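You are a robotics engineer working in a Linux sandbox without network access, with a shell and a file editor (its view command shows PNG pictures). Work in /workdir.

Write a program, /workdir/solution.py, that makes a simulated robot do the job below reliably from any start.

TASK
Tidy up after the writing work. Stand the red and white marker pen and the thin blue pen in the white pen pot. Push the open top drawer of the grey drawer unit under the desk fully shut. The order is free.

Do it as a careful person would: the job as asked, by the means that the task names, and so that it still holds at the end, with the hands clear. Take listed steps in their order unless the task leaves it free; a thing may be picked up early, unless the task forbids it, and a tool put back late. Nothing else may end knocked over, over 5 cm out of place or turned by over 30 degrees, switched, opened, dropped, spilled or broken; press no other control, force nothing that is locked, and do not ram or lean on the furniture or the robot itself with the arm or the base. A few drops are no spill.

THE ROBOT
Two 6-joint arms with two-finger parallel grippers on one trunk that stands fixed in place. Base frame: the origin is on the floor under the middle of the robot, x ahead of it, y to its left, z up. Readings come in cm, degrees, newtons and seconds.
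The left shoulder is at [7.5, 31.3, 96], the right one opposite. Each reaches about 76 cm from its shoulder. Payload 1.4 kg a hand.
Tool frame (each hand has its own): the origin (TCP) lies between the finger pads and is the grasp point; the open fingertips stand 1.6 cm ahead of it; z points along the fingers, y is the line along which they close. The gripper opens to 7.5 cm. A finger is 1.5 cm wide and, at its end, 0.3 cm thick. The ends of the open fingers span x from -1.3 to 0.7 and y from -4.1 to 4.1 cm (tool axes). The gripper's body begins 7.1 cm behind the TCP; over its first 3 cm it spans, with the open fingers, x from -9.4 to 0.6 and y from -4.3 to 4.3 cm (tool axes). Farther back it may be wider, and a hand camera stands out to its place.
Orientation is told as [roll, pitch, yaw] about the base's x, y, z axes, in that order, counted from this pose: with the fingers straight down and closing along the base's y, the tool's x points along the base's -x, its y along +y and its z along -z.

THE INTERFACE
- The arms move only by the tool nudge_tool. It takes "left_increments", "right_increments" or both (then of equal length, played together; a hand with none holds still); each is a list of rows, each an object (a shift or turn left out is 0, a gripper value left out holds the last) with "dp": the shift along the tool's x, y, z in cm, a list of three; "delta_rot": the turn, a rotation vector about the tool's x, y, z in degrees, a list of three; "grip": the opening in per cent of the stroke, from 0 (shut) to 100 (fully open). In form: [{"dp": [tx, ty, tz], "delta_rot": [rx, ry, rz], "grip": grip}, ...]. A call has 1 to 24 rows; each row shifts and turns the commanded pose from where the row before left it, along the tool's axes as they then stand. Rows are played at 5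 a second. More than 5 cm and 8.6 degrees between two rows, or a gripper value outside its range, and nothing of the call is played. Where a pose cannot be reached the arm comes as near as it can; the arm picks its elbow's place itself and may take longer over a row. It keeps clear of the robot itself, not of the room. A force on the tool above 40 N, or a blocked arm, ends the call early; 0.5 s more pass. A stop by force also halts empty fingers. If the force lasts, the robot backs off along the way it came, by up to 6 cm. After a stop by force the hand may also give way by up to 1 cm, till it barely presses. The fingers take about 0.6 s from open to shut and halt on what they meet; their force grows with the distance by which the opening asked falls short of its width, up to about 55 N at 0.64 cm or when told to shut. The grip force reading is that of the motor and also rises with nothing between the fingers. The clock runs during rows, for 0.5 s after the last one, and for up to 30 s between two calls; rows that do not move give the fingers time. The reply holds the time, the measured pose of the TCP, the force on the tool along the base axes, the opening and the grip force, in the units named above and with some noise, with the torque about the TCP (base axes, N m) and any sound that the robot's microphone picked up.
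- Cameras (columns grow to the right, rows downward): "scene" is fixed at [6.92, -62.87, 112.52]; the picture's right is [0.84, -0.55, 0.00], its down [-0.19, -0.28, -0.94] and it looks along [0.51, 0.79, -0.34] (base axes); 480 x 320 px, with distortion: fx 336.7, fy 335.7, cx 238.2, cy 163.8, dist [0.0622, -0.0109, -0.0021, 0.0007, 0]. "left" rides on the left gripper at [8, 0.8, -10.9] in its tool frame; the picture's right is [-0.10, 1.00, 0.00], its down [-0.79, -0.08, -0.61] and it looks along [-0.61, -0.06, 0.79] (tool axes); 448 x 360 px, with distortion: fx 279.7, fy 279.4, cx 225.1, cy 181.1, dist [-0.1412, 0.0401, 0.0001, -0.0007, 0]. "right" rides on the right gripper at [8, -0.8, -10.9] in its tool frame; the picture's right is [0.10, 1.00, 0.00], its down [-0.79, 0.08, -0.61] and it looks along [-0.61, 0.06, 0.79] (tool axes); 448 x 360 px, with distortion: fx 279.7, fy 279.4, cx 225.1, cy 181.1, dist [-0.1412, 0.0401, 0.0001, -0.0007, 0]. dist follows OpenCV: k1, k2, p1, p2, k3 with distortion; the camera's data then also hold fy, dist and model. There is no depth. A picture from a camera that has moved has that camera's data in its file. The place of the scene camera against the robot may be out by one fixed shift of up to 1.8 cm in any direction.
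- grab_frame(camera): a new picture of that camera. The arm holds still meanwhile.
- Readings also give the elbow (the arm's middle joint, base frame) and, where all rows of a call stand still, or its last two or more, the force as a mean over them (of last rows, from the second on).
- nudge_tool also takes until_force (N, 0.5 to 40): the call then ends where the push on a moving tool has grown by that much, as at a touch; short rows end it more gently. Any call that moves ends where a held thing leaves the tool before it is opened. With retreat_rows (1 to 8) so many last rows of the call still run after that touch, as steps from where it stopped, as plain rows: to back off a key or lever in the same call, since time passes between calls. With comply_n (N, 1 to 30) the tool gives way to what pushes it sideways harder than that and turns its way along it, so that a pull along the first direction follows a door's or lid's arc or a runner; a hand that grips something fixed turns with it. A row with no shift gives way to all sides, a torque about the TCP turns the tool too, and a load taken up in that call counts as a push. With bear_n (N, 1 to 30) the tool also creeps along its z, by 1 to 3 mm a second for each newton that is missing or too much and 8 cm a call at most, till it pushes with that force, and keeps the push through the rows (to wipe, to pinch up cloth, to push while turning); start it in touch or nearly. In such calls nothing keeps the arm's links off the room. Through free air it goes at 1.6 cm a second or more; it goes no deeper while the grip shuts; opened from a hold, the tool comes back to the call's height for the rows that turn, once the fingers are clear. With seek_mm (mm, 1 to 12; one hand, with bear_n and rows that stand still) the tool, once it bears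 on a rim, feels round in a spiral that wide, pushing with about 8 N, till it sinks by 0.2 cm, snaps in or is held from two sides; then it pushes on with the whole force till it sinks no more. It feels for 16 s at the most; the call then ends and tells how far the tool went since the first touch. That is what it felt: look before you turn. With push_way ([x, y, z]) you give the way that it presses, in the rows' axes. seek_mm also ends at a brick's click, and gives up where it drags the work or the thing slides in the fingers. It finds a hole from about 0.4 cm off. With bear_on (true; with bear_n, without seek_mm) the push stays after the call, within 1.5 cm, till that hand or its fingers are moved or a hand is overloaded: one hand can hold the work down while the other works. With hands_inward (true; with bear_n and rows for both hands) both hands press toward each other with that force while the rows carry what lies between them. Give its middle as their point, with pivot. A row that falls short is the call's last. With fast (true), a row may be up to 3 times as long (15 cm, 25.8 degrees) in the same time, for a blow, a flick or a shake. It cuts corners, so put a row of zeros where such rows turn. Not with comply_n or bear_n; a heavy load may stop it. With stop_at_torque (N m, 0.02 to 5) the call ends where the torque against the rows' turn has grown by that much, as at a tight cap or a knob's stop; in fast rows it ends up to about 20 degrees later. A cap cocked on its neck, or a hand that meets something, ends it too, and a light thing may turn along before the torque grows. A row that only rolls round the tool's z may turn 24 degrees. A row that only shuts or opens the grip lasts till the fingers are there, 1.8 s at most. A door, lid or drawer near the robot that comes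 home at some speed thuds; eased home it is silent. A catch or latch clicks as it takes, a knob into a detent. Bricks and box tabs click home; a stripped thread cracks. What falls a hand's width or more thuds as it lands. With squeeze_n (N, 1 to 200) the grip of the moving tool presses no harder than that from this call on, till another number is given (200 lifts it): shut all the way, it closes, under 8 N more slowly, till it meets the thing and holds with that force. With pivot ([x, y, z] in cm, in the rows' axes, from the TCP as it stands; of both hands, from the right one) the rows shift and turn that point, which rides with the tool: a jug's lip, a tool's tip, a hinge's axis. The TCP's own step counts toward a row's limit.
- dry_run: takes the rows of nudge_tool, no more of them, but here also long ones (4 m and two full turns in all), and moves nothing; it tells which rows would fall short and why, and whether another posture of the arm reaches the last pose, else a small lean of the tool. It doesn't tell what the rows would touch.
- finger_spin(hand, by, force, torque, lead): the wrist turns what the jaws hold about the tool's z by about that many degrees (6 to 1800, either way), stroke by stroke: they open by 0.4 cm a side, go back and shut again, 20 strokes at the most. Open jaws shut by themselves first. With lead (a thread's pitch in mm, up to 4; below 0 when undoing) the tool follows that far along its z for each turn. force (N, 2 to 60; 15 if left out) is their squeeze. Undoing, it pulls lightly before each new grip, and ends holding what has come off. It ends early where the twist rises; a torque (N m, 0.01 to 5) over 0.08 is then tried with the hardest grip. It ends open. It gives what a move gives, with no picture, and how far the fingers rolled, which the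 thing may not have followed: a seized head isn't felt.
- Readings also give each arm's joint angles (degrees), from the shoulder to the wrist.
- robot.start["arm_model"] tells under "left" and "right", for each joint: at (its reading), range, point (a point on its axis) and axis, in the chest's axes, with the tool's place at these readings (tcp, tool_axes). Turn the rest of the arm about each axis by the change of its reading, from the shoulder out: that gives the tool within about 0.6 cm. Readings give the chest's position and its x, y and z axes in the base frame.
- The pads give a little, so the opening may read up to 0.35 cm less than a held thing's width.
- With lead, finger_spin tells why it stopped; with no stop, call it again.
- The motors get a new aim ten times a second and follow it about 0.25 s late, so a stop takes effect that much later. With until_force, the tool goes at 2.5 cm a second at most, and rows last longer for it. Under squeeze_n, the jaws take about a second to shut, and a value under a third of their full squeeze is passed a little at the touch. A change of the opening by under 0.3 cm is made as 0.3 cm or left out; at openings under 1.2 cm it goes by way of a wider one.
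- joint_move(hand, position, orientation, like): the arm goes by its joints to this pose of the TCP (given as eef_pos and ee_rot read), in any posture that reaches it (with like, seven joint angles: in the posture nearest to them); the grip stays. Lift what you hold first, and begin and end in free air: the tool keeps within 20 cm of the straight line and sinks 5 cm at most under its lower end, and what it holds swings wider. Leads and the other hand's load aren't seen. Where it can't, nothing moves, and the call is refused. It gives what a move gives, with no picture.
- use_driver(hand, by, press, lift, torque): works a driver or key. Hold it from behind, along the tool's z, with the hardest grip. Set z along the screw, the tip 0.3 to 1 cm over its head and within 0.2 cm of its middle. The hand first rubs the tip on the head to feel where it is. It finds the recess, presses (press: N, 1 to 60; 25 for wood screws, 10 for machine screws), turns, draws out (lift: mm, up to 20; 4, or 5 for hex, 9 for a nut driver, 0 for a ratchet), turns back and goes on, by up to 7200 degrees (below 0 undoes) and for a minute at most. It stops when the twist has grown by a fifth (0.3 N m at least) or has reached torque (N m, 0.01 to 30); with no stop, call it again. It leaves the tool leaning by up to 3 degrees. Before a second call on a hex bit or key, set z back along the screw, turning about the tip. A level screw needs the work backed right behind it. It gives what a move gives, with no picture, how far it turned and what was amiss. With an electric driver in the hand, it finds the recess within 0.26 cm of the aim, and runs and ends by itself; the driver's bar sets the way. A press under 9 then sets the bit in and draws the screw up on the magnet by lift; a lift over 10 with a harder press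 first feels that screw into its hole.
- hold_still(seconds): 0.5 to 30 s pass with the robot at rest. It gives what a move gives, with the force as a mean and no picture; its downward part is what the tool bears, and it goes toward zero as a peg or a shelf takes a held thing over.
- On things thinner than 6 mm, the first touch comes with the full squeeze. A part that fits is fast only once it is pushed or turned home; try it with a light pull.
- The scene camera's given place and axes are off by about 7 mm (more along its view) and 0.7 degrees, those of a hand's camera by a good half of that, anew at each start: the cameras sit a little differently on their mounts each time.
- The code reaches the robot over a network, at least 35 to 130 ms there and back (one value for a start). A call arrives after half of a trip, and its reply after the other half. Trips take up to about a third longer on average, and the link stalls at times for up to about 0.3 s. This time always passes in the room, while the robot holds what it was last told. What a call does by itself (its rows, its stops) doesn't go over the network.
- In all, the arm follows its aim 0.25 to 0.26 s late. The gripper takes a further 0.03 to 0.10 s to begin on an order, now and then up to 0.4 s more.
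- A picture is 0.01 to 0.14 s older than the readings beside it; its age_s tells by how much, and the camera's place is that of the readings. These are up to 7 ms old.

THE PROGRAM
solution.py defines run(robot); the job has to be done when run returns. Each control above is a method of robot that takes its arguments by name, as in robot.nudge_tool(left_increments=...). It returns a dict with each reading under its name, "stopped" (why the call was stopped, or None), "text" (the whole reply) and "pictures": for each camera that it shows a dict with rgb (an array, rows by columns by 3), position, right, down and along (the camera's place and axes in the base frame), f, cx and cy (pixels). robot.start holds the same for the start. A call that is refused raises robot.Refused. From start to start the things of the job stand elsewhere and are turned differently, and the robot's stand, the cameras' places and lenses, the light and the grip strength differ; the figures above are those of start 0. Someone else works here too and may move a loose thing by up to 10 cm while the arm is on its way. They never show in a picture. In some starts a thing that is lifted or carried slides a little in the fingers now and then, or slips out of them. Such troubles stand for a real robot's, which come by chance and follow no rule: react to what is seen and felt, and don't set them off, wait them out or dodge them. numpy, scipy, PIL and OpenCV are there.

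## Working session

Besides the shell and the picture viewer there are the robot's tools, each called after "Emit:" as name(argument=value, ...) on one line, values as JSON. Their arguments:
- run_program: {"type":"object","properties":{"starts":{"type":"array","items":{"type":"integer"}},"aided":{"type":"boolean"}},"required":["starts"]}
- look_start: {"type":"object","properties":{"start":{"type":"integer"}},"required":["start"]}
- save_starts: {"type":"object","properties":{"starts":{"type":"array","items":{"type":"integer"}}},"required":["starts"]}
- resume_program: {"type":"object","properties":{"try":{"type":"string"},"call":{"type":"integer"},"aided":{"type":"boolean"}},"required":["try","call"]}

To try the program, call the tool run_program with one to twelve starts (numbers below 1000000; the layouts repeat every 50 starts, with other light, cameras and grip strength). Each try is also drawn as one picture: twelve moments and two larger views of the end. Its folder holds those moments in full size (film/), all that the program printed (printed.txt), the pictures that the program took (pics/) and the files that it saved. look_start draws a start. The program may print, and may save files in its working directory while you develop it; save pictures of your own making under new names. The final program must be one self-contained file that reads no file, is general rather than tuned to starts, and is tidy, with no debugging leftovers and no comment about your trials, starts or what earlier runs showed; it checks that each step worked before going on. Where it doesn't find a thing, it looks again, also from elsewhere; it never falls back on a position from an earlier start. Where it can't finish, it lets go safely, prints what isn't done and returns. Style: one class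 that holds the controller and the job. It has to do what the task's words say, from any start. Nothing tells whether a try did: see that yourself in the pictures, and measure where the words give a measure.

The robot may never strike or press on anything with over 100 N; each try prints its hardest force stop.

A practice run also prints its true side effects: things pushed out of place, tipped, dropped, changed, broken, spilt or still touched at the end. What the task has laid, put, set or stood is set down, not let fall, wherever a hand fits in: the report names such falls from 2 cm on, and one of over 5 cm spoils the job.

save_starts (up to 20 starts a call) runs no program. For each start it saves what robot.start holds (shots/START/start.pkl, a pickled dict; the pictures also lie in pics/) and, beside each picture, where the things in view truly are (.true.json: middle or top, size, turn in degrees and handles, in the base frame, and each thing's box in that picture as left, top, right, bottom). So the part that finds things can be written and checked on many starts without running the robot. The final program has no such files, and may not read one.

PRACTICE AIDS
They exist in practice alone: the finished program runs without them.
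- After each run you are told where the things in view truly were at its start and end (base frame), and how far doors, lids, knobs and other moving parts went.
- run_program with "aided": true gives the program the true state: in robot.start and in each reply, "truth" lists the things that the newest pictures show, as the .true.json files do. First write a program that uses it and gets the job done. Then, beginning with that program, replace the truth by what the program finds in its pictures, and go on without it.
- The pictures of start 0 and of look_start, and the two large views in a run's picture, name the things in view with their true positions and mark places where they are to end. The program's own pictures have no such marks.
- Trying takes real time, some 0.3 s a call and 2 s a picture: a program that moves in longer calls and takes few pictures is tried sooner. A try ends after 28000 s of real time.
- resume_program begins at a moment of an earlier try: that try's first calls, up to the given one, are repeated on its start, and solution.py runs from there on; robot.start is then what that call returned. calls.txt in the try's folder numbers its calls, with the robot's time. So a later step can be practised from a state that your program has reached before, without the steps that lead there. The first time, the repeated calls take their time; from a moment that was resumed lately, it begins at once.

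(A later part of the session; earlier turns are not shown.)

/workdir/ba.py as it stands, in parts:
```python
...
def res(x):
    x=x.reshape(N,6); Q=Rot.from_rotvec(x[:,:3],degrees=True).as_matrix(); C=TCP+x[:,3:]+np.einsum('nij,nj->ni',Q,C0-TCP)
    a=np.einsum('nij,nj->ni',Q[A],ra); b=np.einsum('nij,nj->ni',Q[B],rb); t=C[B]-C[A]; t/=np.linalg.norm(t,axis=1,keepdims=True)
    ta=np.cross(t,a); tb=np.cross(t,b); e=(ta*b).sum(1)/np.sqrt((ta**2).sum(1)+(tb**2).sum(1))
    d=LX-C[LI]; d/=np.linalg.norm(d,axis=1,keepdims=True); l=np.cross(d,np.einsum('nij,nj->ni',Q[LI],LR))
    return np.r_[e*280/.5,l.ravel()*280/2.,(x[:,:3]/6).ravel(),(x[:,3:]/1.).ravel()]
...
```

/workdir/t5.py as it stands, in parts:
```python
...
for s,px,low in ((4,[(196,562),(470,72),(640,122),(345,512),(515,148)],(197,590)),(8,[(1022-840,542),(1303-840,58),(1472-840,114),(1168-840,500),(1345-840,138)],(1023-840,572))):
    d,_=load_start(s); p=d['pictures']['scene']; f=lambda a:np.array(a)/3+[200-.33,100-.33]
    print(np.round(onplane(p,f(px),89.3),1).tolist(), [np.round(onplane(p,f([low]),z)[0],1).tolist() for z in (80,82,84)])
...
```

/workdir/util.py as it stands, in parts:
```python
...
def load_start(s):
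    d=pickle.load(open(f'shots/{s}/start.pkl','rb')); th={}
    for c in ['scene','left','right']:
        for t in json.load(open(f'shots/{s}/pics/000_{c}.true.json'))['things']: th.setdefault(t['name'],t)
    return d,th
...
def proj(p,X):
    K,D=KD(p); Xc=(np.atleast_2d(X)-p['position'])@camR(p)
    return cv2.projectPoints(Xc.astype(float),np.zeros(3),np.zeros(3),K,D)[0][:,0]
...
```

View /workdir/v/a.png

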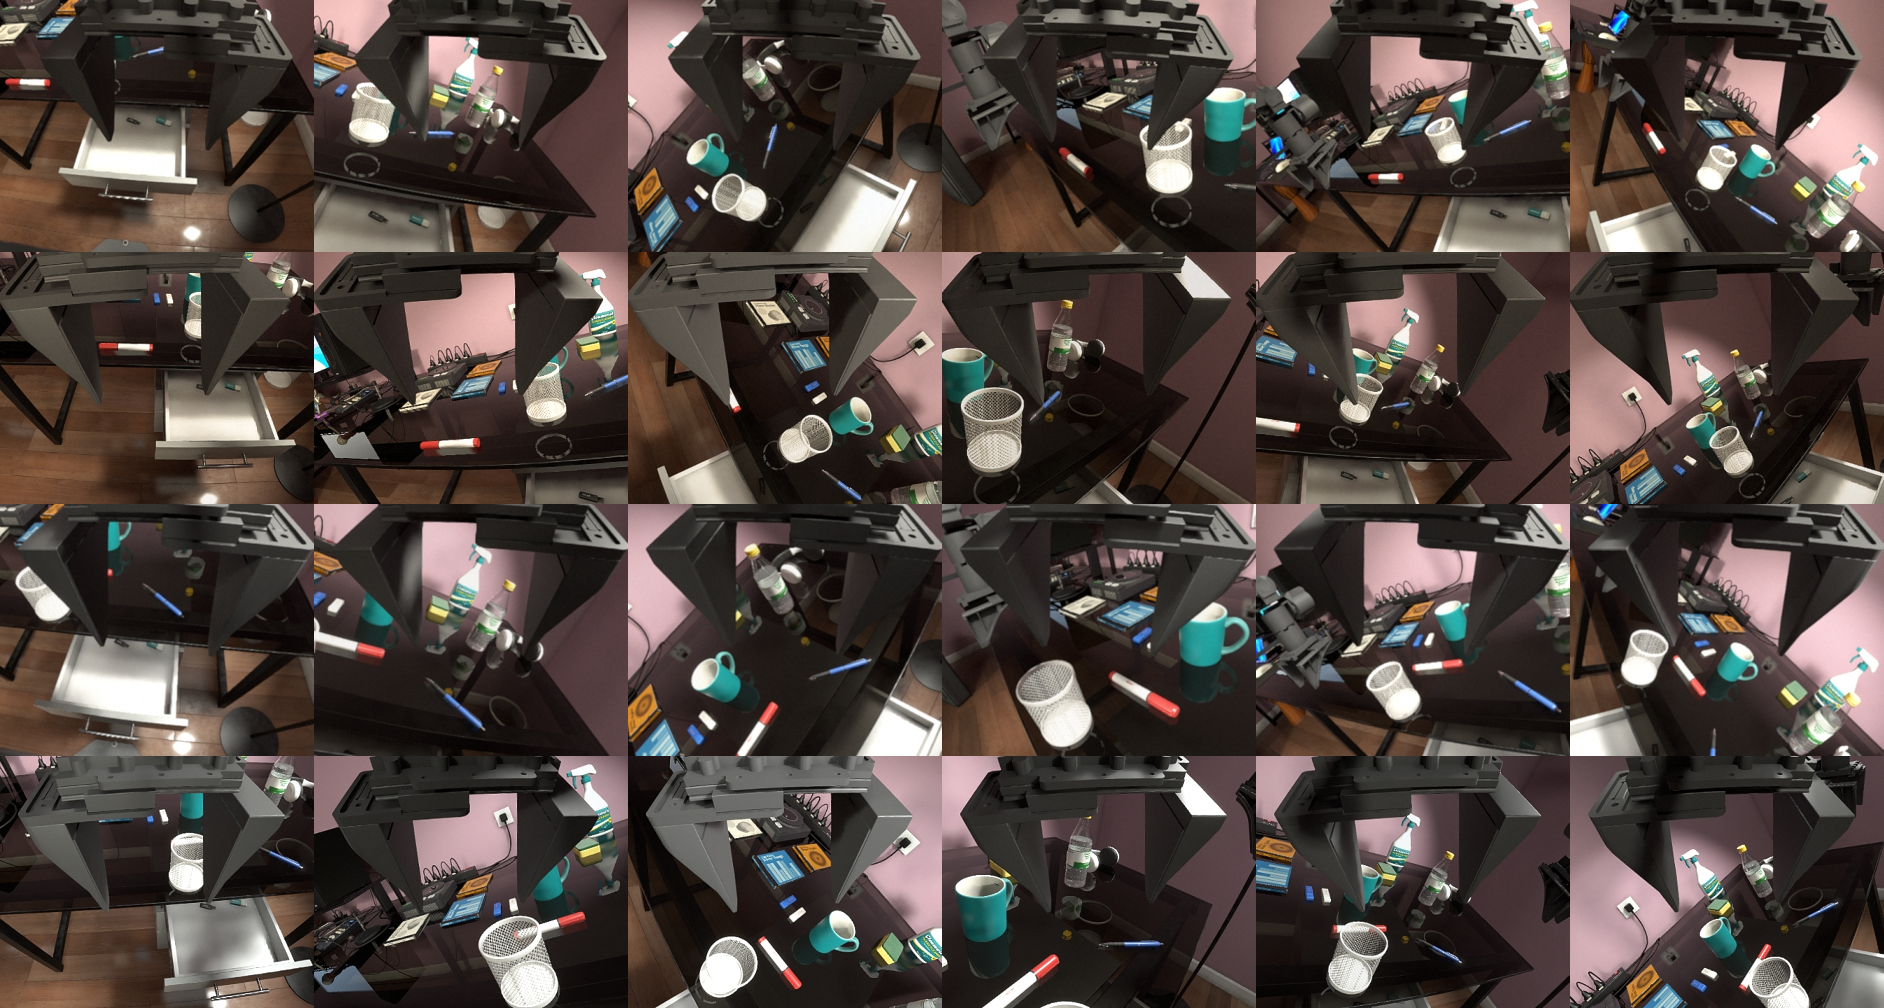

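View /workdir/v/b.png

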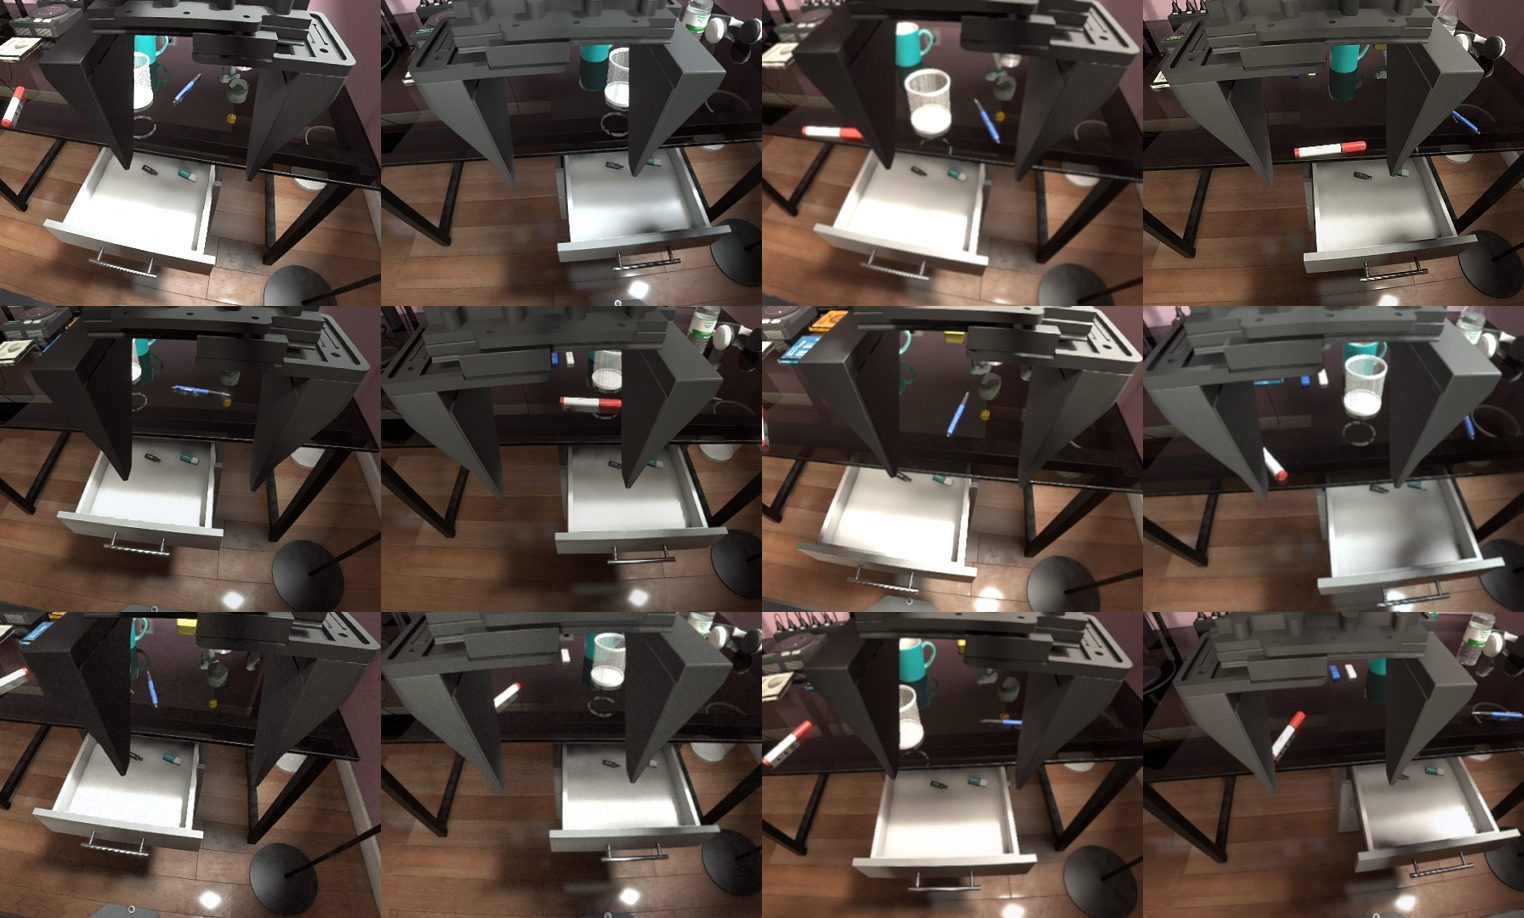

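```bash
cd /workdir; mkdir -p src; cat > src/a_head.py <<'E'
"""Stand the marker and the blue pen in the pen pot and shut the drawer under the desk.

The hands first look the desk over from a few poses. Those pictures calibrate both arms and
give the places of the things. Each pen is then taken near one end, with a grip chosen so that
the same hand can turn it upright over the pot; a pen that lies badly for that is first laid
down in a better place. The free hand watches. Lengths are in cm and angles in degrees.
"""
import itertools
from types import SimpleNamespace

import cv2
import numpy as np
from scipy.spatial.transform import Rotation

HANDS = ("left", "right")
OTHER = {"left": "right", "right": "left"}
UP = np.array([0.0, 0.0, 1.0])
TOOL_DOWN = np.diag([-1.0, 1.0, -1.0])

# Arm: joints are (turn, shoulder, elbow, wrist pitch, wrist yaw, roll), all counted right-handed.
UPPER_ARM, FOREARM, WRIST_LINK, SHOULDER_OUT, ELBOW_BEND = 26.4, 25.23, 7.4, 2.0, 13.76
WRIST_TO_TCP = np.array([4.42, 0.0, 16.62])
JOINT_LOW = np.array([-100.0, -40.0, 28.0, -84.0, -68.0, -113.0])
JOINT_HIGH = np.array([100.0, 113.0, 150.0, 84.0, 68.0, 113.0])
MIRROR = {"left": np.array([-1, 1, 1, 1, -1, -1]), "right": np.ones(6)}
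STROKE = 7.5
PLATE = np.array([[-10.0, -45.0, 82.0], [16.5, 45.0, 89.5]])

# Poses of the right arm that look down at the drawer and over the desk; the left arm mirrors them.
DRAWER_VIEW = (30, 0, 100, 80, 0, 30)
DESK_VIEWS = ((48, 31, 73, 77, -39, 59), (22, 16, 69, 68, 7, 79), (27, 49, 40, 71, 22, -16),
              (18, -7, 106, 51, 26, 10), (44, -5, 91, 61, -24, -11))
REST = (0, 0, 100, 60, 0, 0)

# The things. A pen's bands are (from, to, colour, whether it has that colour) along its axis.
RED, BLUE, WHITE = range(3)
PENS = {
    "marker": SimpleNamespace(half=6.75, radius=0.92, grip_in=2.2, colour=RED, patch=4.5, bands=(
        (-6.7, -5.8, RED, True), (-5.5, -1.8, WHITE, True), (-1.6, 2.0, WHITE, True),
        (2.4, 4.4, RED, True), (4.6, 6.6, RED, True))),
    "blue pen": SimpleNamespace(half=7.1, radius=0.5, grip_in=2.8, colour=BLUE, patch=-2.35, bands=(
        (-6.2, -3.8, BLUE, True), (-3.6, -1.6, BLUE, True), (-1.0, 1.5, BLUE, True),
        (2.0, 4.4, BLUE, False))),
}
POT_RADIUS, POT_INSIDE, POT_HEIGHT, POT_FLOOR = 4.0, 3.65, 9.8, 0.4
FRONT_HALF_WIDTH, FRONT_HEIGHT, FRONT_THICKNESS, BOX_HALF_WIDTH = 21.0, 13.0, 1.8, 17.5
DESK_HEIGHT_GUESS = 76.0
CLEAR_DEPTH = 28.0
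ZOOM, BORDER = 1.5, 30


class DeskTidier:
    """The controller of both arms, and the job."""

    def __init__(self, robot):
        self.robot = robot
        self.reading = robot.start
        self.random = np.random.default_rng(0)
        self.base = {hand: np.array(robot.start["arm_model"][hand]["point"][0][:2]
                                    + [robot.start["chest position"][2]]) for hand in HANDS}
        self.joint_error = {hand: np.zeros(6) for hand in HANDS}
        self.mount_error = {hand: np.zeros(6) for hand in HANDS}
        self.command = {hand: self.read_pose(hand) for hand in HANDS}
        self.trim = {hand: np.zeros(3) for hand in HANDS}
        self.desk = DESK_HEIGHT_GUESS
        self.edge = None
        self.pot = None
        self.drawer = None
        self.lying = {}
        self.standing = {}
        self.held = {}

    # ------------------------------------------------------------------ geometry

    @staticmethod
    def unit(vectors):
        return vectors / np.maximum(np.linalg.norm(vectors, axis=-1, keepdims=True), 1e-9)

    @staticmethod
    def turn(vectors):
        """Rotation matrices of rotation vectors in degrees."""
        return Rotation.from_rotvec(vectors, degrees=True).as_matrix()

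    @staticmethod
    def level(azimuth):
        """Level unit vectors with these azimuths."""
        angle = np.radians(azimuth)
        return np.stack([np.cos(angle), np.sin(angle), np.zeros_like(angle)], -1)

    @staticmethod
    def grid(*axes):
        """All combinations of the axes' values, one flat array for each axis."""
        return [values.ravel() for values in np.meshgrid(*axes, indexing="ij")]

    @staticmethod
    def segment_distance(points, start, end):
        span = end - start
        share = ((points - start) * span).sum(-1) / (span * span).sum(-1)
        return np.linalg.norm(points - start - np.clip(share, 0, 1)[..., None] * span, axis=-1)

    @staticmethod
    def box_distance(points, low, high):
        beyond = np.maximum(np.subtract(low, points), np.subtract(points, high))
        return np.linalg.norm(np.maximum(beyond, 0), axis=-1) + np.minimum(beyond.max(-1), 0)

    def chain(self, hand, joints):
        """The arm's shoulder, elbow, wrist and tool for arrays of joint angles."""
        turn, shoulder, elbow, pitch, yaw, roll = np.moveaxis(np.asarray(joints, float), -1, 0)
        out, side = self.level(turn), self.level(turn + 90)

        def leaning(angle):
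            angle = np.radians(angle)[..., None]
            return out * np.sin(angle) + UP * np.cos(angle)

        arm = SimpleNamespace(shoulder=self.base[hand] + SHOULDER_OUT * out)
        arm.elbow = arm.shoulder + UPPER_ARM * leaning(shoulder)
        arm.bend = arm.elbow + FOREARM * leaning(shoulder + elbow - ELBOW_BEND)
        link, arm.under = leaning(shoulder + elbow + pitch), leaning(shoulder + elbow + pitch + 90)
        arm.wrist = arm.bend + WRIST_LINK * link
        yaw, roll = np.radians(yaw)[..., None], np.radians(roll)[..., None]
        z = link * np.cos(yaw) + side * np.sin(yaw)
        x = arm.under * np.cos(roll) + np.cross(z, arm.under) * np.sin(roll)
        arm.axes = np.stack([x, np.cross(z, x), z], -1)
        arm.tcp = arm.wrist + arm.axes @ WRIST_TO_TCP
        return arm

    def forward(self, hand, joints):
        arm = self.chain(hand, joints)
        return arm.tcp, arm.axes

    def inverse(self, hand, tcp, axes):
        """Joint angles for tool poses; out of reach, the elbow comes out straight."""
        wrist = tcp - axes @ WRIST_TO_TCP - self.base[hand]
        turn = np.degrees(np.arctan2(wrist[..., 1], wrist[..., 0]))
        out, side, z = self.level(turn), self.level(turn + 90), axes[..., 2]
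        yaw = np.arcsin(np.clip((z * side).sum(-1), -1, 1))
        lean = np.arctan2((z * out).sum(-1), z[..., 2]) % (2 * np.pi)
        ahead = np.hypot(wrist[..., 0], wrist[..., 1]) - SHOULDER_OUT - WRIST_LINK * np.sin(lean)
        above = wrist[..., 2] - WRIST_LINK * np.cos(lean)
        fold = np.arccos(np.clip((ahead ** 2 + above ** 2 - UPPER_ARM ** 2 - FOREARM ** 2)
                                 / (2 * UPPER_ARM * FOREARM), -1, 1))
        shoulder = np.arctan2(ahead, above) - np.arctan2(FOREARM * np.sin(fold),
                                                         UPPER_ARM + FOREARM * np.cos(fold))
        elbow = fold + np.radians(ELBOW_BEND)
        under = out * np.cos(lean)[..., None] - UP * np.sin(lean)[..., None]
        roll = np.arctan2((np.cross(under, axes[..., 0]) * z).sum(-1), (under * axes[..., 0]).sum(-1))
        return np.degrees(np.stack([np.radians(turn), shoulder, elbow, lean - shoulder - elbow, yaw, roll], -1))

    def joint_margin(self, hand, joints):
        """Degrees that true joint angles keep from the ends of their working range."""
        motors = joints - self.joint_error[hand]
        return np.minimum(motors - JOINT_LOW, JOINT_HIGH - motors).min(-1)

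    def read_pose(self, hand):
        turned = Rotation.from_euler("xyz", self.reading[f"{hand}_ee_rot"], degrees=True).as_matrix()
        return np.array(self.reading[f"{hand}_eef_pos"], float), turned @ TOOL_DOWN

    def joints(self, hand):
        """The true joint angles as the arm stands."""
        return self.inverse(hand, *self.read_pose(hand)) + self.joint_error[hand]

    def pose(self, hand):
        """The true pose of the tool as it stands."""
        return self.forward(hand, self.joints(hand))

    def gap(self, hand):
        return self.reading[f"{hand}_finger_gap"]

    def spheres(self, hand, joints, gap):
        """Spheres that cover the arm, as (centres, radii). The first four are the fingertips."""
        finger = [(0.3, 0.15, 1.3, 0.3), (-0.6, 0.15, 1.3, 0.3), (0.0, 0.3, -0.3, 0.6), (-1.5, 0.3, -0.5, 0.5),
                  (-0.3, 0.7, -2.5, 0.9), (-3.0, 0.5, -2.7, 0.6), (-0.8, 1.3, -5.0, 1.4), (-4.6, 1.0, -5.3, 1.0),
                  (-0.5, 2.3, -7.4, 1.2), (-4.4, 2.3, -7.4, 1.2), (-8.4, 2.3, -7.6, 1.2)]
        parts = [(x, side * (gap / 2 + y), z, radius) for x, y, z, radius in finger for side in (1, -1)]
        parts += [(x, y, -8.6, 1.7) for x in (-1.0, -4.4, -7.9) for y in (-2.9, 0.0, 2.9)]
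        aside = 0.8 if hand == "left" else -0.8
        parts += [(-4.4, 0, -12, 3.6), (-4.4, 0, -16.6, 3.8), (2, 0, -12.8, 0.9), (5, aside, -12.4, 0.9),
                  (8.8, aside, -11.9, 1.8)]
        parts = np.array(parts)
        arm = self.chain(hand, joints)
        links = [(arm.wrist - 4 * arm.under, 4.0), (arm.bend, 4.5), (arm.elbow, 5.5)]
        links += [(arm.bend + share * (arm.elbow - arm.bend), 4.0) for share in (0.2, 0.4, 0.6, 0.8)]
        centres = np.concatenate([arm.tcp[..., None, :] + parts[:, :3] @ np.swapaxes(arm.axes, -1, -2),
                                  np.stack([centre for centre, _ in links], -2)], -2)
        return centres, np.concatenate([parts[:, 3], [radius for _, radius in links]])

E
cat > src/b_see.py <<'E'
    # ------------------------------------------------------------------ pictures

    def look(self, hand):
        """Take a picture with a hand's camera."""
        return self.make_view(hand, self.robot.grab_frame(camera=hand)["pictures"][hand])

    def make_view(self, hand, picture):
        """Straighten a picture, and note its colours and where the robot hides the room."""
        lens = np.array([[picture["f"], 0, picture["cx"]], [0, picture.get("fy", picture["f"]), picture["cy"]],
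                         [0, 0, 1.0]])
        view = SimpleNamespace(hand=hand, focal=picture["f"] * ZOOM,
                               middle=(lens[:2, 2] + BORDER) * ZOOM)
        straight = np.array([[view.focal, 0, view.middle[0]], [0, view.focal, view.middle[1]], [0, 0, 1.0]])
        height, width = picture["rgb"].shape[:2]
        size = (int((width + 2 * BORDER) * ZOOM), int((height + 2 * BORDER) * ZOOM))
        columns, rows = cv2.initUndistortRectifyMap(lens, np.array(picture.get("dist", [0.0] * 5), float), None,
                                                    straight, size, cv2.CV_32FC1)
        view.rgb = cv2.remap(np.ascontiguousarray(picture["rgb"]), columns, rows, cv2.INTER_CUBIC,
                             borderMode=cv2.BORDER_REPLICATE)
        view.colours = self.colour_maps(view.rgb)

        tcp, axes = self.read_pose(hand)
        left, _, right = np.linalg.svd(np.array([picture["right"], picture["down"], picture["along"]], float).T)
        view.mount = axes.T @ (np.array(picture["position"], float) - tcp), axes.T @ left @ right
        view.motors = self.inverse(hand, tcp, axes)
        self.place_camera(view, self.joint_error[hand], self.mount_error[hand])

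        hidden = ((columns < 1) | (columns > width - 2) | (rows < 1) | (rows > height - 2)).astype(np.uint8)
        tcp, axes = self.pose(hand)
        half = self.gap(hand) / 2
        finger = np.array([(0.7, 0, 1.6), (-1, 0, 1.6), (0.7, 0.4, 1.6), (0.7, 0, -7.1), (0.7, 3.4, -6.4),
                           (-9.4, 0, -7), (-9.4, 3.4, -6.4)]) + (0, half, 0)
        body = np.array([(x, y * (half + 3.2), z) for x in (0.7, -9.4) for y in (-1, 1) for z in (-6.6, -9.5)])
        own = np.zeros_like(hidden)
        for part in (finger, finger * (1, -1, 1), body):
            cv2.fillConvexPoly(own, cv2.convexHull(self.project(view, tcp + part @ axes.T)[0].astype(np.int32)), 1)
        hidden |= cv2.dilate(own, cv2.getStructuringElement(cv2.MORPH_ELLIPSE, (21, 21)))
        view.free = np.where(hidden, 0, np.inf).astype(np.float32)
        other = OTHER[hand]
        self.hide_behind(view, view.free, *self.spheres(other, self.joints(other), self.gap(other)))
        view.lit = view.free
        return view

    @staticmethod
    def colour_maps(rgb):
        """How red, blue and white each pixel is, from 0 to 1."""
        red, green, blue = np.moveaxis(cv2.GaussianBlur(rgb.astype(np.float32), (0, 0), 0.8), -1, 0)
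        most, least = np.maximum(np.maximum(red, green), blue), np.minimum(np.minimum(red, green), blue)

        def ramp(values, low, high):
            return np.clip((values - low) / (high - low), 0, 1)

        return np.stack([ramp((red - np.maximum(green, blue)) / (red + 40), 0.30, 0.46),
                         ramp((blue - np.maximum(green, red)) / (blue + 40), 0.10, 0.24),
                         ramp(least, 55, 115) * ramp((most - least) / (most + 1), 0.36, 0.22)], -1)

    def place_camera(self, view, joint_error, mount_error):
        tcp, axes = self.forward(view.hand, view.motors + joint_error)
        view.position = tcp + axes @ (view.mount[0] + mount_error[3:])
        view.axes = axes @ self.turn(mount_error[:3]) @ view.mount[1]

    @staticmethod
    def project(view, points):
        """Pixels and depths of points."""
        local = (points - view.position) @ view.axes
        depth = local[..., 2]
        return local[..., :2] / np.maximum(depth, 0.3)[..., None] * view.focal + view.middle, depth

    def onto_level(self, view, pixels, height):
        """Where the rays of pixels meet a level plane."""
        rays = np.column_stack([(pixels - view.middle) / view.focal, np.ones(len(pixels))]) @ view.axes.T
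        return view.position + rays * ((height - view.position[2]) / np.minimum(rays[:, 2], -1e-3))[:, None]

    def hide_behind(self, view, free, centres, radii):
        """Enter spheres into a map of how deep each pixel sees."""
        pixels, depths = self.project(view, centres)
        for pixel, depth, radius in zip(pixels, depths, radii):
            if depth > radius + 1:
                disc = np.zeros(free.shape, np.uint8)
                cv2.circle(disc, pixel.astype(int).tolist(), int((radius + 0.5) / depth * view.focal), 1, -1)
                np.minimum(free, depth - radius, out=free, where=disc > 0)

    def hide_behind_pot(self, views):
        """Note in the views that what lies behind the pot's mesh shows no true colour."""
        ring = self.level(np.arange(0, 360, 20)) * (POT_RADIUS + 0.3) + self.pot
        for view in views:
            pixels, depths = self.project(view, np.vstack([ring, ring + POT_HEIGHT * UP]))
            shade = np.zeros(view.free.shape, np.uint8)
            if depths.min() > 1:
                cv2.fillConvexPoly(shade, cv2.convexHull(pixels.astype(np.int32)), 1)
            view.lit = np.where(shade > 0, np.minimum(view.free, depths.min()), view.free)

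    # ------------------------------------------------------------------ calibration

    def matched_rays(self, views):
        """Rays to the same spots from pairs of views: (first view, second view, its ray, its ray)."""
        finder, found = cv2.SIFT_create(nfeatures=1200, contrastThreshold=0.012), []
        for view in views:
            grey = (255 * (cv2.cvtColor(view.rgb, cv2.COLOR_RGB2GRAY) / 255.0) ** 0.7).astype(np.uint8)
            spots, looks = finder.detectAndCompute(grey, cv2.erode(np.isinf(view.free).astype(np.uint8),
                                                                    np.ones((7, 7), np.uint8)))
            if looks is None:
                spots, looks = [], np.zeros((0, 128), np.float32)
            pixels = np.array([spot.pt for spot in spots]).reshape(-1, 2) - 0.25
            found.append(((pixels - view.middle) / view.focal, np.sqrt(looks / looks.sum(1, keepdims=True))))
        pairs = []
        for a, b in itertools.combinations(range(len(views)), 2):
            if min(len(found[a][0]), len(found[b][0])) < 8:
                continue
            unlike = np.sqrt(np.maximum(2 - 2 * found[a][1] @ found[b][1].T, 0))
            best, second = np.partition(unlike, 1, axis=1)[:, :2].T
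            partner = unlike.argmin(1)
            own = np.flatnonzero((best < 0.8 * second) & (unlike.argmin(0)[partner] == np.arange(len(partner))))
            rays = [self.unit(np.column_stack([spots, np.ones(len(spots))]))
                    for spots in (found[a][0][own], found[b][0][partner[own]])]
            across = self.unit(views[b].position - views[a].position)
            miss = np.cross(rays[0] @ views[a].axes.T, rays[1] @ views[b].axes.T) @ across
            keep = self.random.permutation(np.flatnonzero(np.abs(miss) < 0.15))[:80]
            if len(keep) >= 6:
                pairs.append((np.full(len(keep), a), np.full(len(keep), b), rays[0][keep], rays[1][keep]))
        return [np.concatenate(column) for column in zip(*pairs)]

    def calibrate(self, views):
        """Find the joints' and the camera mounts' errors, so that rays to the same spots meet.

        Each view may also be off by a little of its own, for the play in the joints.
        Returns how many pairs of rays meet in the end.
        """
        matches = self.matched_rays(views)
        if not matches:
            return 0
        first, second, first_rays, second_rays = matches
        spread = np.concatenate([([1.5] * 5 + [2.5] + [0.3] * 3 + [0.25] * 3) * 2,
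                                 ([0.15] * 3 + [0.1] * 3) * len(views)])
        errors, rows, close = np.zeros(len(spread)), np.arange(len(first))[:, None], 0
        for scale in np.concatenate([np.geomspace(25, 1, 22), np.ones(4)]):
            positions, axes, slopes = [], [], np.zeros((len(views), 6, len(spread)))
            for index, view in enumerate(views):
                own, play = 12 * HANDS.index(view.hand), 24 + 6 * index
                placed = []
                for nudge in np.vstack([np.eye(12) * 1e-3, np.zeros(12)]):
                    self.place_camera(view, *np.split(errors[own:own + 12] + nudge, 2))
                    placed.append((view.position, view.axes))
                turned = Rotation.from_matrix([nudged @ view.axes.T for _, nudged in placed[:12]])
                slopes[index, :3, own:own + 12] = turned.as_rotvec(degrees=True).T * 1e3
                slopes[index, 3:, own:own + 12] = np.array([moved - view.position for moved, _ in placed[:12]]).T * 1e3
                slopes[index, :, play:play + 6] = np.eye(6)
                view.position = view.position + errors[play + 3:play + 6]
                view.axes = self.turn(errors[play:play + 3]) @ view.axes
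                positions.append(view.position)
                axes.append(view.axes)
            positions, axes = np.array(positions), np.array(axes)
            a, b = np.einsum("nij,nj->ni", axes[first], first_rays), np.einsum("nij,nj->ni", axes[second], second_rays)
            across, normal = positions[second] - positions[first], np.cross(a, b)
            about_a, about_b = np.cross(b, across), np.cross(across, a)
            to_pixels = (views[0].focal / ZOOM / np.sqrt((about_a ** 2 + about_b ** 2).sum(1)))[:, None]
            miss = (across * normal).sum(1) * to_pixels[:, 0]
            by_view = np.zeros((len(first), len(views) * 6))
            by_view[rows, 6 * first[:, None] + np.arange(6)] = np.hstack([np.radians(np.cross(a, about_a)), -normal])
            by_view[rows, 6 * second[:, None] + np.arange(6)] = np.hstack([np.radians(np.cross(b, about_b)), normal])
            slope = by_view * to_pixels @ slopes.reshape(-1, len(spread))
            weight = 1 / (1 + (miss / scale) ** 2) ** 2 / scale ** 2
            errors -= np.linalg.solve(slope.T * weight @ slope + np.diag(spread ** -2.0),
                                      slope.T @ (weight * miss) + errors / spread ** 2)
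            close = int((np.abs(miss) < 1).sum())
        for index, hand in enumerate(HANDS):
            self.joint_error[hand], self.mount_error[hand] = np.split(errors[12 * index:12 * index + 12], 2)
        return close

    # ------------------------------------------------------------------ finding things

    def agreement(self, views, probes, through_pot=False):
        """How well the views agree with a model in each of many places, from 0 to 1.

        probes(view) gives groups of (points for each place, colour, whether it should show there).
        Returns the overall agreement, the agreement of the worst group in sight, and the share
        of the coloured groups that are in sight.
        """
        hits, counts = 0.0, 0.0
        for view in views:
            groups = probes(view)
            free = view.free if through_pot else view.lit
            view_hits, view_counts = [], []
            for points, colour, wanted in groups:
                pixels, depths = self.project(view, points)
                columns = np.clip(pixels[..., 0] + 0.5, 0, free.shape[1] - 1).astype(int)
                rows = np.clip(pixels[..., 1] + 0.5, 0, free.shape[0] - 1).astype(int)
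                seen = (depths > 1) & (depths < free[rows, columns])
                values = view.colours[rows, columns, colour]
                view_hits.append(((values if wanted else 1 - values) * seen).mean(-1))
                view_counts.append(seen.mean(-1))
            hits, counts = hits + np.stack(view_hits, -1), counts + np.stack(view_counts, -1)
        coloured = np.array([wanted for _, _, wanted in groups])
        fits = (hits + 0.02) / (counts + 0.04)
        overall = (fits[:, coloured].mean(1) + fits[:, ~coloured].mean(1)) / 2
        return overall, np.where(counts > 0.3, fits, 1).min(1), (counts[:, coloured] > 0.3).mean(1)

    def best_place(self, judge, start, spread, trust=0.0):
        """Search round a start for the place that judge(places) rates best.

        With trust, a place counts the less the farther it is from the start.
        """
        start, spread = np.array(start, float), np.array(spread, float)
        middle, width = start, spread
        for _ in range(7):
            places = middle + width * self.random.standard_normal((160, len(start)))
            away = (((places - start) / np.maximum(spread, 1e-9)) ** 2).sum(1)
            best = places[np.argsort(trust * away - judge(places)[0])[:20]]
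            middle, width = best.mean(0), 0.3 * width + 0.8 * best.std(0)
        fit, worst, seen = (float(value[0]) for value in judge(middle[None]))
        return SimpleNamespace(place=middle, fit=fit, worst=worst, seen=seen)

    def pen_agreement(self, views, name, middles, directions, through_pot=False):
        pen = PENS[name]

        def probes(view):
            sight = view.position - middles
            toward = (sight * directions).sum(1, keepdims=True)
            facing = self.unit(sight - toward * directions)
            aside = np.cross(directions, facing)
            blur = 0.15 + 2.0 * ZOOM * np.linalg.norm(sight, axis=1) / view.focal

            def points(along, sideways, forward):
                along, sideways, forward = np.broadcast_arrays(along, sideways, forward)
                return (middles[:, None] + along[..., None] * directions[:, None]
                        + sideways[..., None] * aside[:, None] + forward[..., None] * facing[:, None])

            groups = []
            for start, end, colour, wanted in pen.bands:
                along, sideways = self.grid(np.linspace(start, end, 5), np.array([-0.6, 0, 0.6]))
                groups.append((points(along, sideways * pen.radius, np.sqrt(1 - sideways ** 2) * pen.radius),
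                               colour, wanted))
            for start, end, colour, wanted in pen.bands[1:]:
                if wanted:
                    groups += [(points(np.linspace(start, end, 4), side * (pen.radius + blur)[:, None], 0.0),
                                colour, False) for side in (-1, 1)]
            for side, (start, end, colour, wanted) in ((-1, pen.bands[0]), (1, pen.bands[-1])):
                if wanted:
                    beyond = (end if side > 0 else start) + side * (blur[:, None] + np.array([0.1, 0.4, 0.8]))
                    groups.append((points(beyond, 0.0, -np.sign(side * toward) * pen.radius), colour, False))
            return groups

        return self.agreement(views, probes, through_pot)

    def lying_agreement(self, views, name):
        """A judge of places (x, y, height of the desk, azimuth) of a lying pen."""
        return lambda places: self.pen_agreement(views, name, places[:, :3] + PENS[name].radius * UP,
                                                 self.level(places[:, 3]))

    def find_lying(self, views, name, height_spread=0.0):
        """Search the whole desk for a lying pen. Returns the best place, or None."""
        pen, seeds = PENS[name], []
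        for view in views:
            mask = ((view.colours[..., pen.colour] > 0.5) & (view.lit > 0)).astype(np.uint8)
            _, _, sizes, pixels = cv2.connectedComponentsWithStats(cv2.dilate(mask, np.ones((3, 3), np.uint8)))
            spots = self.onto_level(view, pixels[1:], self.desk + pen.radius)
            areas = sizes[1:, cv2.CC_STAT_AREA] * (np.linalg.norm(spots - view.position, axis=1) / view.focal) ** 2
            for spot in spots[(areas > 1.5) & (areas < 30) & (spots[:, 0] < 100) & (np.abs(spots[:, 1]) < 70)]:
                if all(np.linalg.norm(spot - seed) > 0.8 for seed in seeds):
                    seeds.append(spot)
        if not seeds:
            return None
        index, azimuth, shift = self.grid(np.arange(len(seeds)), np.arange(0, 360, 10.0), np.array([-1.5, 0, 1.5]))
        middles = np.array(seeds)[index] - (pen.patch + shift)[:, None] * self.level(azimuth)
        places = np.column_stack([middles[:, :2], np.full(len(index), self.desk), azimuth])
        judge = self.lying_agreement(views, name)
        fits, found = judge(places)[0], []
        for _ in range(4):
            start = places[fits.argmax()]
            found.append(self.best_place(judge, start, (0.7, 0.7, height_spread, 6)))
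            fits[(np.linalg.norm(places[:, :2] - start[:2], axis=1) < 5)
                 & (np.cos(np.radians(places[:, 3] - start[3])) > 0)] = 0
        best = max(found, key=lambda candidate: candidate.fit)
        return best if self.convincing(best) else None

    @staticmethod
    def convincing(found, seen=0.6):
        return found.fit > 0.62 + 0.18 * found.seen and found.worst > 0.3 and found.seen >= seen

    def pot_agreement(self, views):
        """A judge of places (x, y, height of the desk) of the upright pot."""
        def judge(places):
            def probes(view):
                sight = view.position - places
                facing = np.degrees(np.arctan2(sight[:, 1], sight[:, 0]))[:, None]
                outside = POT_RADIUS + 0.15 + 2.0 * ZOOM * np.linalg.norm(sight, axis=1)[:, None] / view.focal
                flank = np.degrees(np.arccos(np.minimum(outside / np.hypot(sight[:, :1], sight[:, 1:2]), 1)))

                def points(azimuth, radius, height):
                    azimuth, radius, height = np.broadcast_arrays(facing + azimuth, radius, height)
                    return places[:, None] + radius[..., None] * self.level(azimuth) + height[..., None] * UP

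                quarter, heights = np.linspace(-40, 40, 7), np.linspace(1.5, POT_HEIGHT - 0.5, 7)
                groups = [(points(side + quarter, POT_RADIUS - 0.15, POT_HEIGHT - 0.15), WHITE, True)
                          for side in (0, 90, 180, 270)]
                groups.append((points(quarter * 1.7, POT_RADIUS - 0.3, 0.6), WHITE, True))
                groups.append((points(np.repeat(quarter * 1.5, 3), POT_RADIUS - 0.2, np.tile([2, 3.5, 5], 7)),
                               WHITE, True))
                groups += [(points(side * flank, outside, heights), WHITE, False) for side in (-1, 1)]
                groups.append((points(180 + quarter * 1.6, outside, POT_HEIGHT + 0.3), WHITE, False))
                groups.append((points(quarter * 1.6, outside, -0.3), WHITE, False))
                return groups

            return self.agreement(views, probes, through_pot=True)

        return judge

    def find_pot(self, views, height_spread=0.0):
        """Search the whole desk for the upright pot. Returns the best place, or None."""
        x, y = self.grid(np.arange(36, 90, 1.5), np.arange(-45, 50, 1.5))
        places, judge = np.column_stack([x, y, np.full(len(x), self.desk)]), self.pot_agreement(views)
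        fits, found = judge(places)[0], []
        for _ in range(3):
            start = places[fits.argmax()]
            found.append(self.best_place(judge, start, (1, 1, height_spread)))
            fits[np.linalg.norm(places - start, axis=1) < 6] = 0
        best = max(found, key=lambda candidate: candidate.fit)
        return best if self.convincing(best) else None

    def find_drawer(self, views):
        """The place of the open drawer (x of its face, y of its middle, z of its top), or None."""
        width, depth = np.linspace(-1, 1, 15) * (FRONT_HALF_WIDTH - 0.7), np.linspace(4, 11, 5)
        groups = [([(FRONT_THICKNESS / 2, y, 0) for y in width], True),
                  ([(0, y, z) for y in width for z in (-4, 1.5 - FRONT_HEIGHT)], True),
                  ([(0, y, -2.5 - FRONT_HEIGHT) for y in width], False)]
        for side in (-1, 1):
            ear, box = side * FRONT_HALF_WIDTH, side * BOX_HALF_WIDTH
            groups += [([(x, ear - side * y, 0) for x in (0.4, 1.3) for y in (0.6, 1.5, 2.5)], True),
                       ([(x, ear + side * y, 0) for x in (0.0, 0.9, 1.8) for y in (0.8, 1.6)], False),
                       ([(FRONT_THICKNESS + x, ear - side * y, 0) for x in (0.8, 1.6) for y in (0, 1, 2)], False),
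                       ([(x, box - side * y, -2) for x in depth for y in (0.7, 2)], True),
                       ([(x, box + side * 1.5, -2) for x in depth], False)]

        def judge(places):
            return self.agreement(views, lambda view: [(places[:, None] + np.array(points), WHITE, wanted)
                                                       for points, wanted in groups])

        places = np.column_stack(self.grid(np.arange(15, 52, 1.0), np.arange(-30, 31, 1.5),
                                           self.desk - np.array([16, 19, 22])))
        best = self.best_place(judge, places[judge(places)[0].argmax()], (1, 1, 1.5))
        return best if best.fit > 0.72 else None

    def find_edge(self, views):
        """The x of the desk's front edge: the dark glass begins there against all that lies below."""
        x, y = np.arange(25, 62, 0.2), np.arange(-35, 36, 1.0)
        points = np.stack(np.broadcast_arrays(x[:, None], y, self.desk - 0.7), -1)
        steps = np.zeros(len(x) - 6)
        for view in views:
            pixels, depths = self.project(view, points)
            pixels = pixels.astype(np.float32)
            grey = cv2.remap(view.rgb.max(-1), pixels[..., 0], pixels[..., 1], cv2.INTER_LINEAR).astype(float)
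            seen = (depths > 1) & (depths < cv2.remap(view.free, pixels[..., 0], pixels[..., 1], cv2.INTER_NEAREST))
            steps += (np.clip(np.log((grey[:-6] + 20) / (grey[6:] + 20)), -1, 1) * seen[:-6] * seen[6:]).sum(1)
        return float(x[3 + np.convolve(steps, np.ones(5), "same").argmax()])

E
cat > off1.py <<'E'
import sys,pickle,time,types,numpy as np
from util import load_start
src=open('src/a_head.py').read()+open('src/b_see.py').read(); M=types.ModuleType('m'); exec(src,M.__dict__)
def views_of(run,s):
    d,th=load_start(s); T=M.DeskTidier(types.SimpleNamespace(start=d)); V=[]
    for tag,c,r,last in pickle.load(open(f'runs/{run}_start{s}/log.pkl','rb')):
        if c!='scene': T.reading=last; V.append(T.make_view(c,r['pictures'][c]))
    return T,V,th
def f(b,tr): return 'None' if b is None else f"err {np.round(b.place-tr,1)} fit {b.fit:.2f} worst {b.worst:.2f} seen {b.seen:.1f}"
if __name__=='__main__':
  for s in map(int,sys.argv[1:] or (0,1,2,11,16,29,32,34)):
    t=time.time(); T,V,th=views_of('005',s); t1=time.time(); n=T.calibrate(V); t2=time.time()
    print(s,'close',n,[np.round(T.joint_error[h],1).tolist() for h in M.HANDS],f'{t1-t:.1f} {t2-t1:.1f}')
    b=T.find_pot(V,1.); print('  pot',f(b,np.r_[th['pen pot']['centre'][:2],76])); T.pot=b.place; T.desk=b.place[2]; T.hide_behind_pot(V)
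    for n,k in (('marker','marker pen'),('blue pen','pen')):
        print('  ',n,f(T.find_lying(V,n,.5),np.r_[th[k]['centre'][:2],76,th[k]['yaw']%360]))
    h=th['top drawer unit drawer']['handles'][0]
    print('   drawer',f(T.find_drawer([V[0],V[6]]),np.r_[h[0]+3.3,h[1],57]),'edge',round(T.find_edge(V)-(h[0]-27.2),1),f'{time.time()-t2:.1f}s')
E
OMP_NUM_THREADS=1 python3 off1.py
```

```text
0 close 1068 [[0.9, 0.7, -0.8, 2.0, 0.1, -1.5], [1.6, 0.7, -1.5, -0.5, -1.7, -4.6]] 0.6 2.3
  pot err [-0.3  0.7 -0.1] fit 0.98 worst 0.90 seen 1.0
   marker err [-1.1  0.5  0.1 -0.2] fit 0.91 worst 0.62 seen 1.0
   blue pen err [ 0.2  0.9  0.  -0.7] fit 0.94 worst 0.84 seen 1.0
   drawer err [0.5 0.7 0.1] fit 0.82 worst 0.37 seen 1.0 edge 44.0 2.6s
1 close 632 [[-0.0, 0.5, -1.9, -1.3, -0.2, 0.0], [-0.4, 0.6, -0.6, -1.7, 0.3, -4.5]] 0.6 1.9
  pot err [ 0.7 -0.5  0.1] fit 0.97 worst 0.91 seen 1.0
   marker err [ 1.1 -0.2  0.1  0.5] fit 0.89 worst 0.60 seen 1.0
   blue pen err [ 1.1 -0.3  0.1 -2.4] fit 0.95 worst 0.91 seen 1.0
   drawer err [ 1.2 -0.3  0.4] fit 0.84 worst 0.14 seen 1.0 edge 45.0 2.5s
2 close 1374 [[0.3, 1.0, -1.1, 1.2, -0.1, -4.9], [-0.5, 0.5, -0.4, 0.6, 1.9, -1.4]] 0.6 1.8
  pot err [-0.8  0.  -0.4] fit 0.98 worst 0.91 seen 1.0
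   marker err [-0.6  0.2 -0.1  0.1] fit 0.90 worst 0.53 seen 1.0
   blue pen err [   0.5    4.6   -0.  -183.4] fit 0.85 worst 0.67 seen 1.0
   drawer err [0.1 0.3 0.3] fit 0.90 worst 0.18 seen 1.0 edge 43.8 2.6s
11 close 1036 [[-0.6, 0.5, -0.4, 1.2, 1.0, -1.5], [-0.8, 0.7, 0.2, 2.4, 0.9, -1.4]] 0.6 1.9
  pot err [-0.7 -0.4 -0.3] fit 0.95 worst 0.80 seen 1.0
   marker err [-0.9 -0.2 -0.  -2.6] fit 0.90 worst 0.68 seen 1.0
   blue pen err [  -5.4    0.7   -0.2 -182.3] fit 0.96 worst 0.93 seen 1.0
   drawer err [-0.3 -0.3 -0.4] fit 0.82 worst 0.33 seen 1.0 edge 43.6 2.6s
16 close 1153 [[-0.3, 0.9, -0.6, 1.3, -1.5, -4.1], [-0.5, 0.5, -0.1, 3.4, -2.1, 0.3]] 0.5 1.9
  pot err [-1.  -1.5 -0.3] fit 0.95 worst 0.87 seen 1.0
   marker None
   blue pen err [-1.  -1.2 -0.  -0.8] fit 0.98 worst 0.94 seen 1.0
   drawer err [-0.7 -0.8  0.4] fit 0.89 worst 0.24 seen 1.0 edge 43.2 2.6s
29 close 708 [[-1.5, 0.5, -0.7, 1.3, 1.3, -1.3], [-1.3, 1.0, 1.1, 2.6, -0.1, -0.2]] 0.5 1.7
  pot err [-0.8 -0.9 -0.3] fit 0.96 worst 0.90 seen 1.0
   marker err [-0.9 -1.  -0.4 -1.1] fit 0.87 worst 0.49 seen 1.0
   blue pen err [-1.5 -0.6 -0.1 -3.4] fit 0.93 worst 0.87 seen 1.0
   drawer err [-0.6 -0.5 -0.5] fit 0.81 worst 0.40 seen 1.0 edge 43.2 2.6s
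32 close 1027 [[-0.5, 0.2, -0.9, -0.8, 0.2, -5.8], [-1.7, 0.4, -0.9, 2.6, 1.7, 0.1]] 0.5 1.8
  pot err [-0.1 -0.9  0.5] fit 0.98 worst 0.95 seen 1.0
   marker err [ 0.3 -1.2  0.7 -0.2] fit 0.89 worst 0.61 seen 1.0
   blue pen err [-0.5 -0.8  0.4 -0.3] fit 0.92 worst 0.84 seen 1.0
   drawer err [ 0.6 -0.7  0.7] fit 0.90 worst 0.10 seen 1.0 edge 44.2 2.5s
34 close 1056 [[0.8, 0.3, -0.8, 0.8, 0.1, 0.8], [-0.4, 0.6, -1.3, -1.3, 2.4, 5.3]] 0.5 1.8
  pot err [0.3 0.5 0.4] fit 0.99 worst 0.96 seen 1.0
   marker err [ 0.1  0.5  0.3 -0.5] fit 0.87 worst 0.58 seen 1.0
   blue pen err [0.6 1.  0.3 0.9] fit 0.95 worst 0.87 seen 1.0
   drawer err [1.3 0.2 0.8] fit 0.89 worst 0.07 seen 1.0 edge 44.6 2.5s
```

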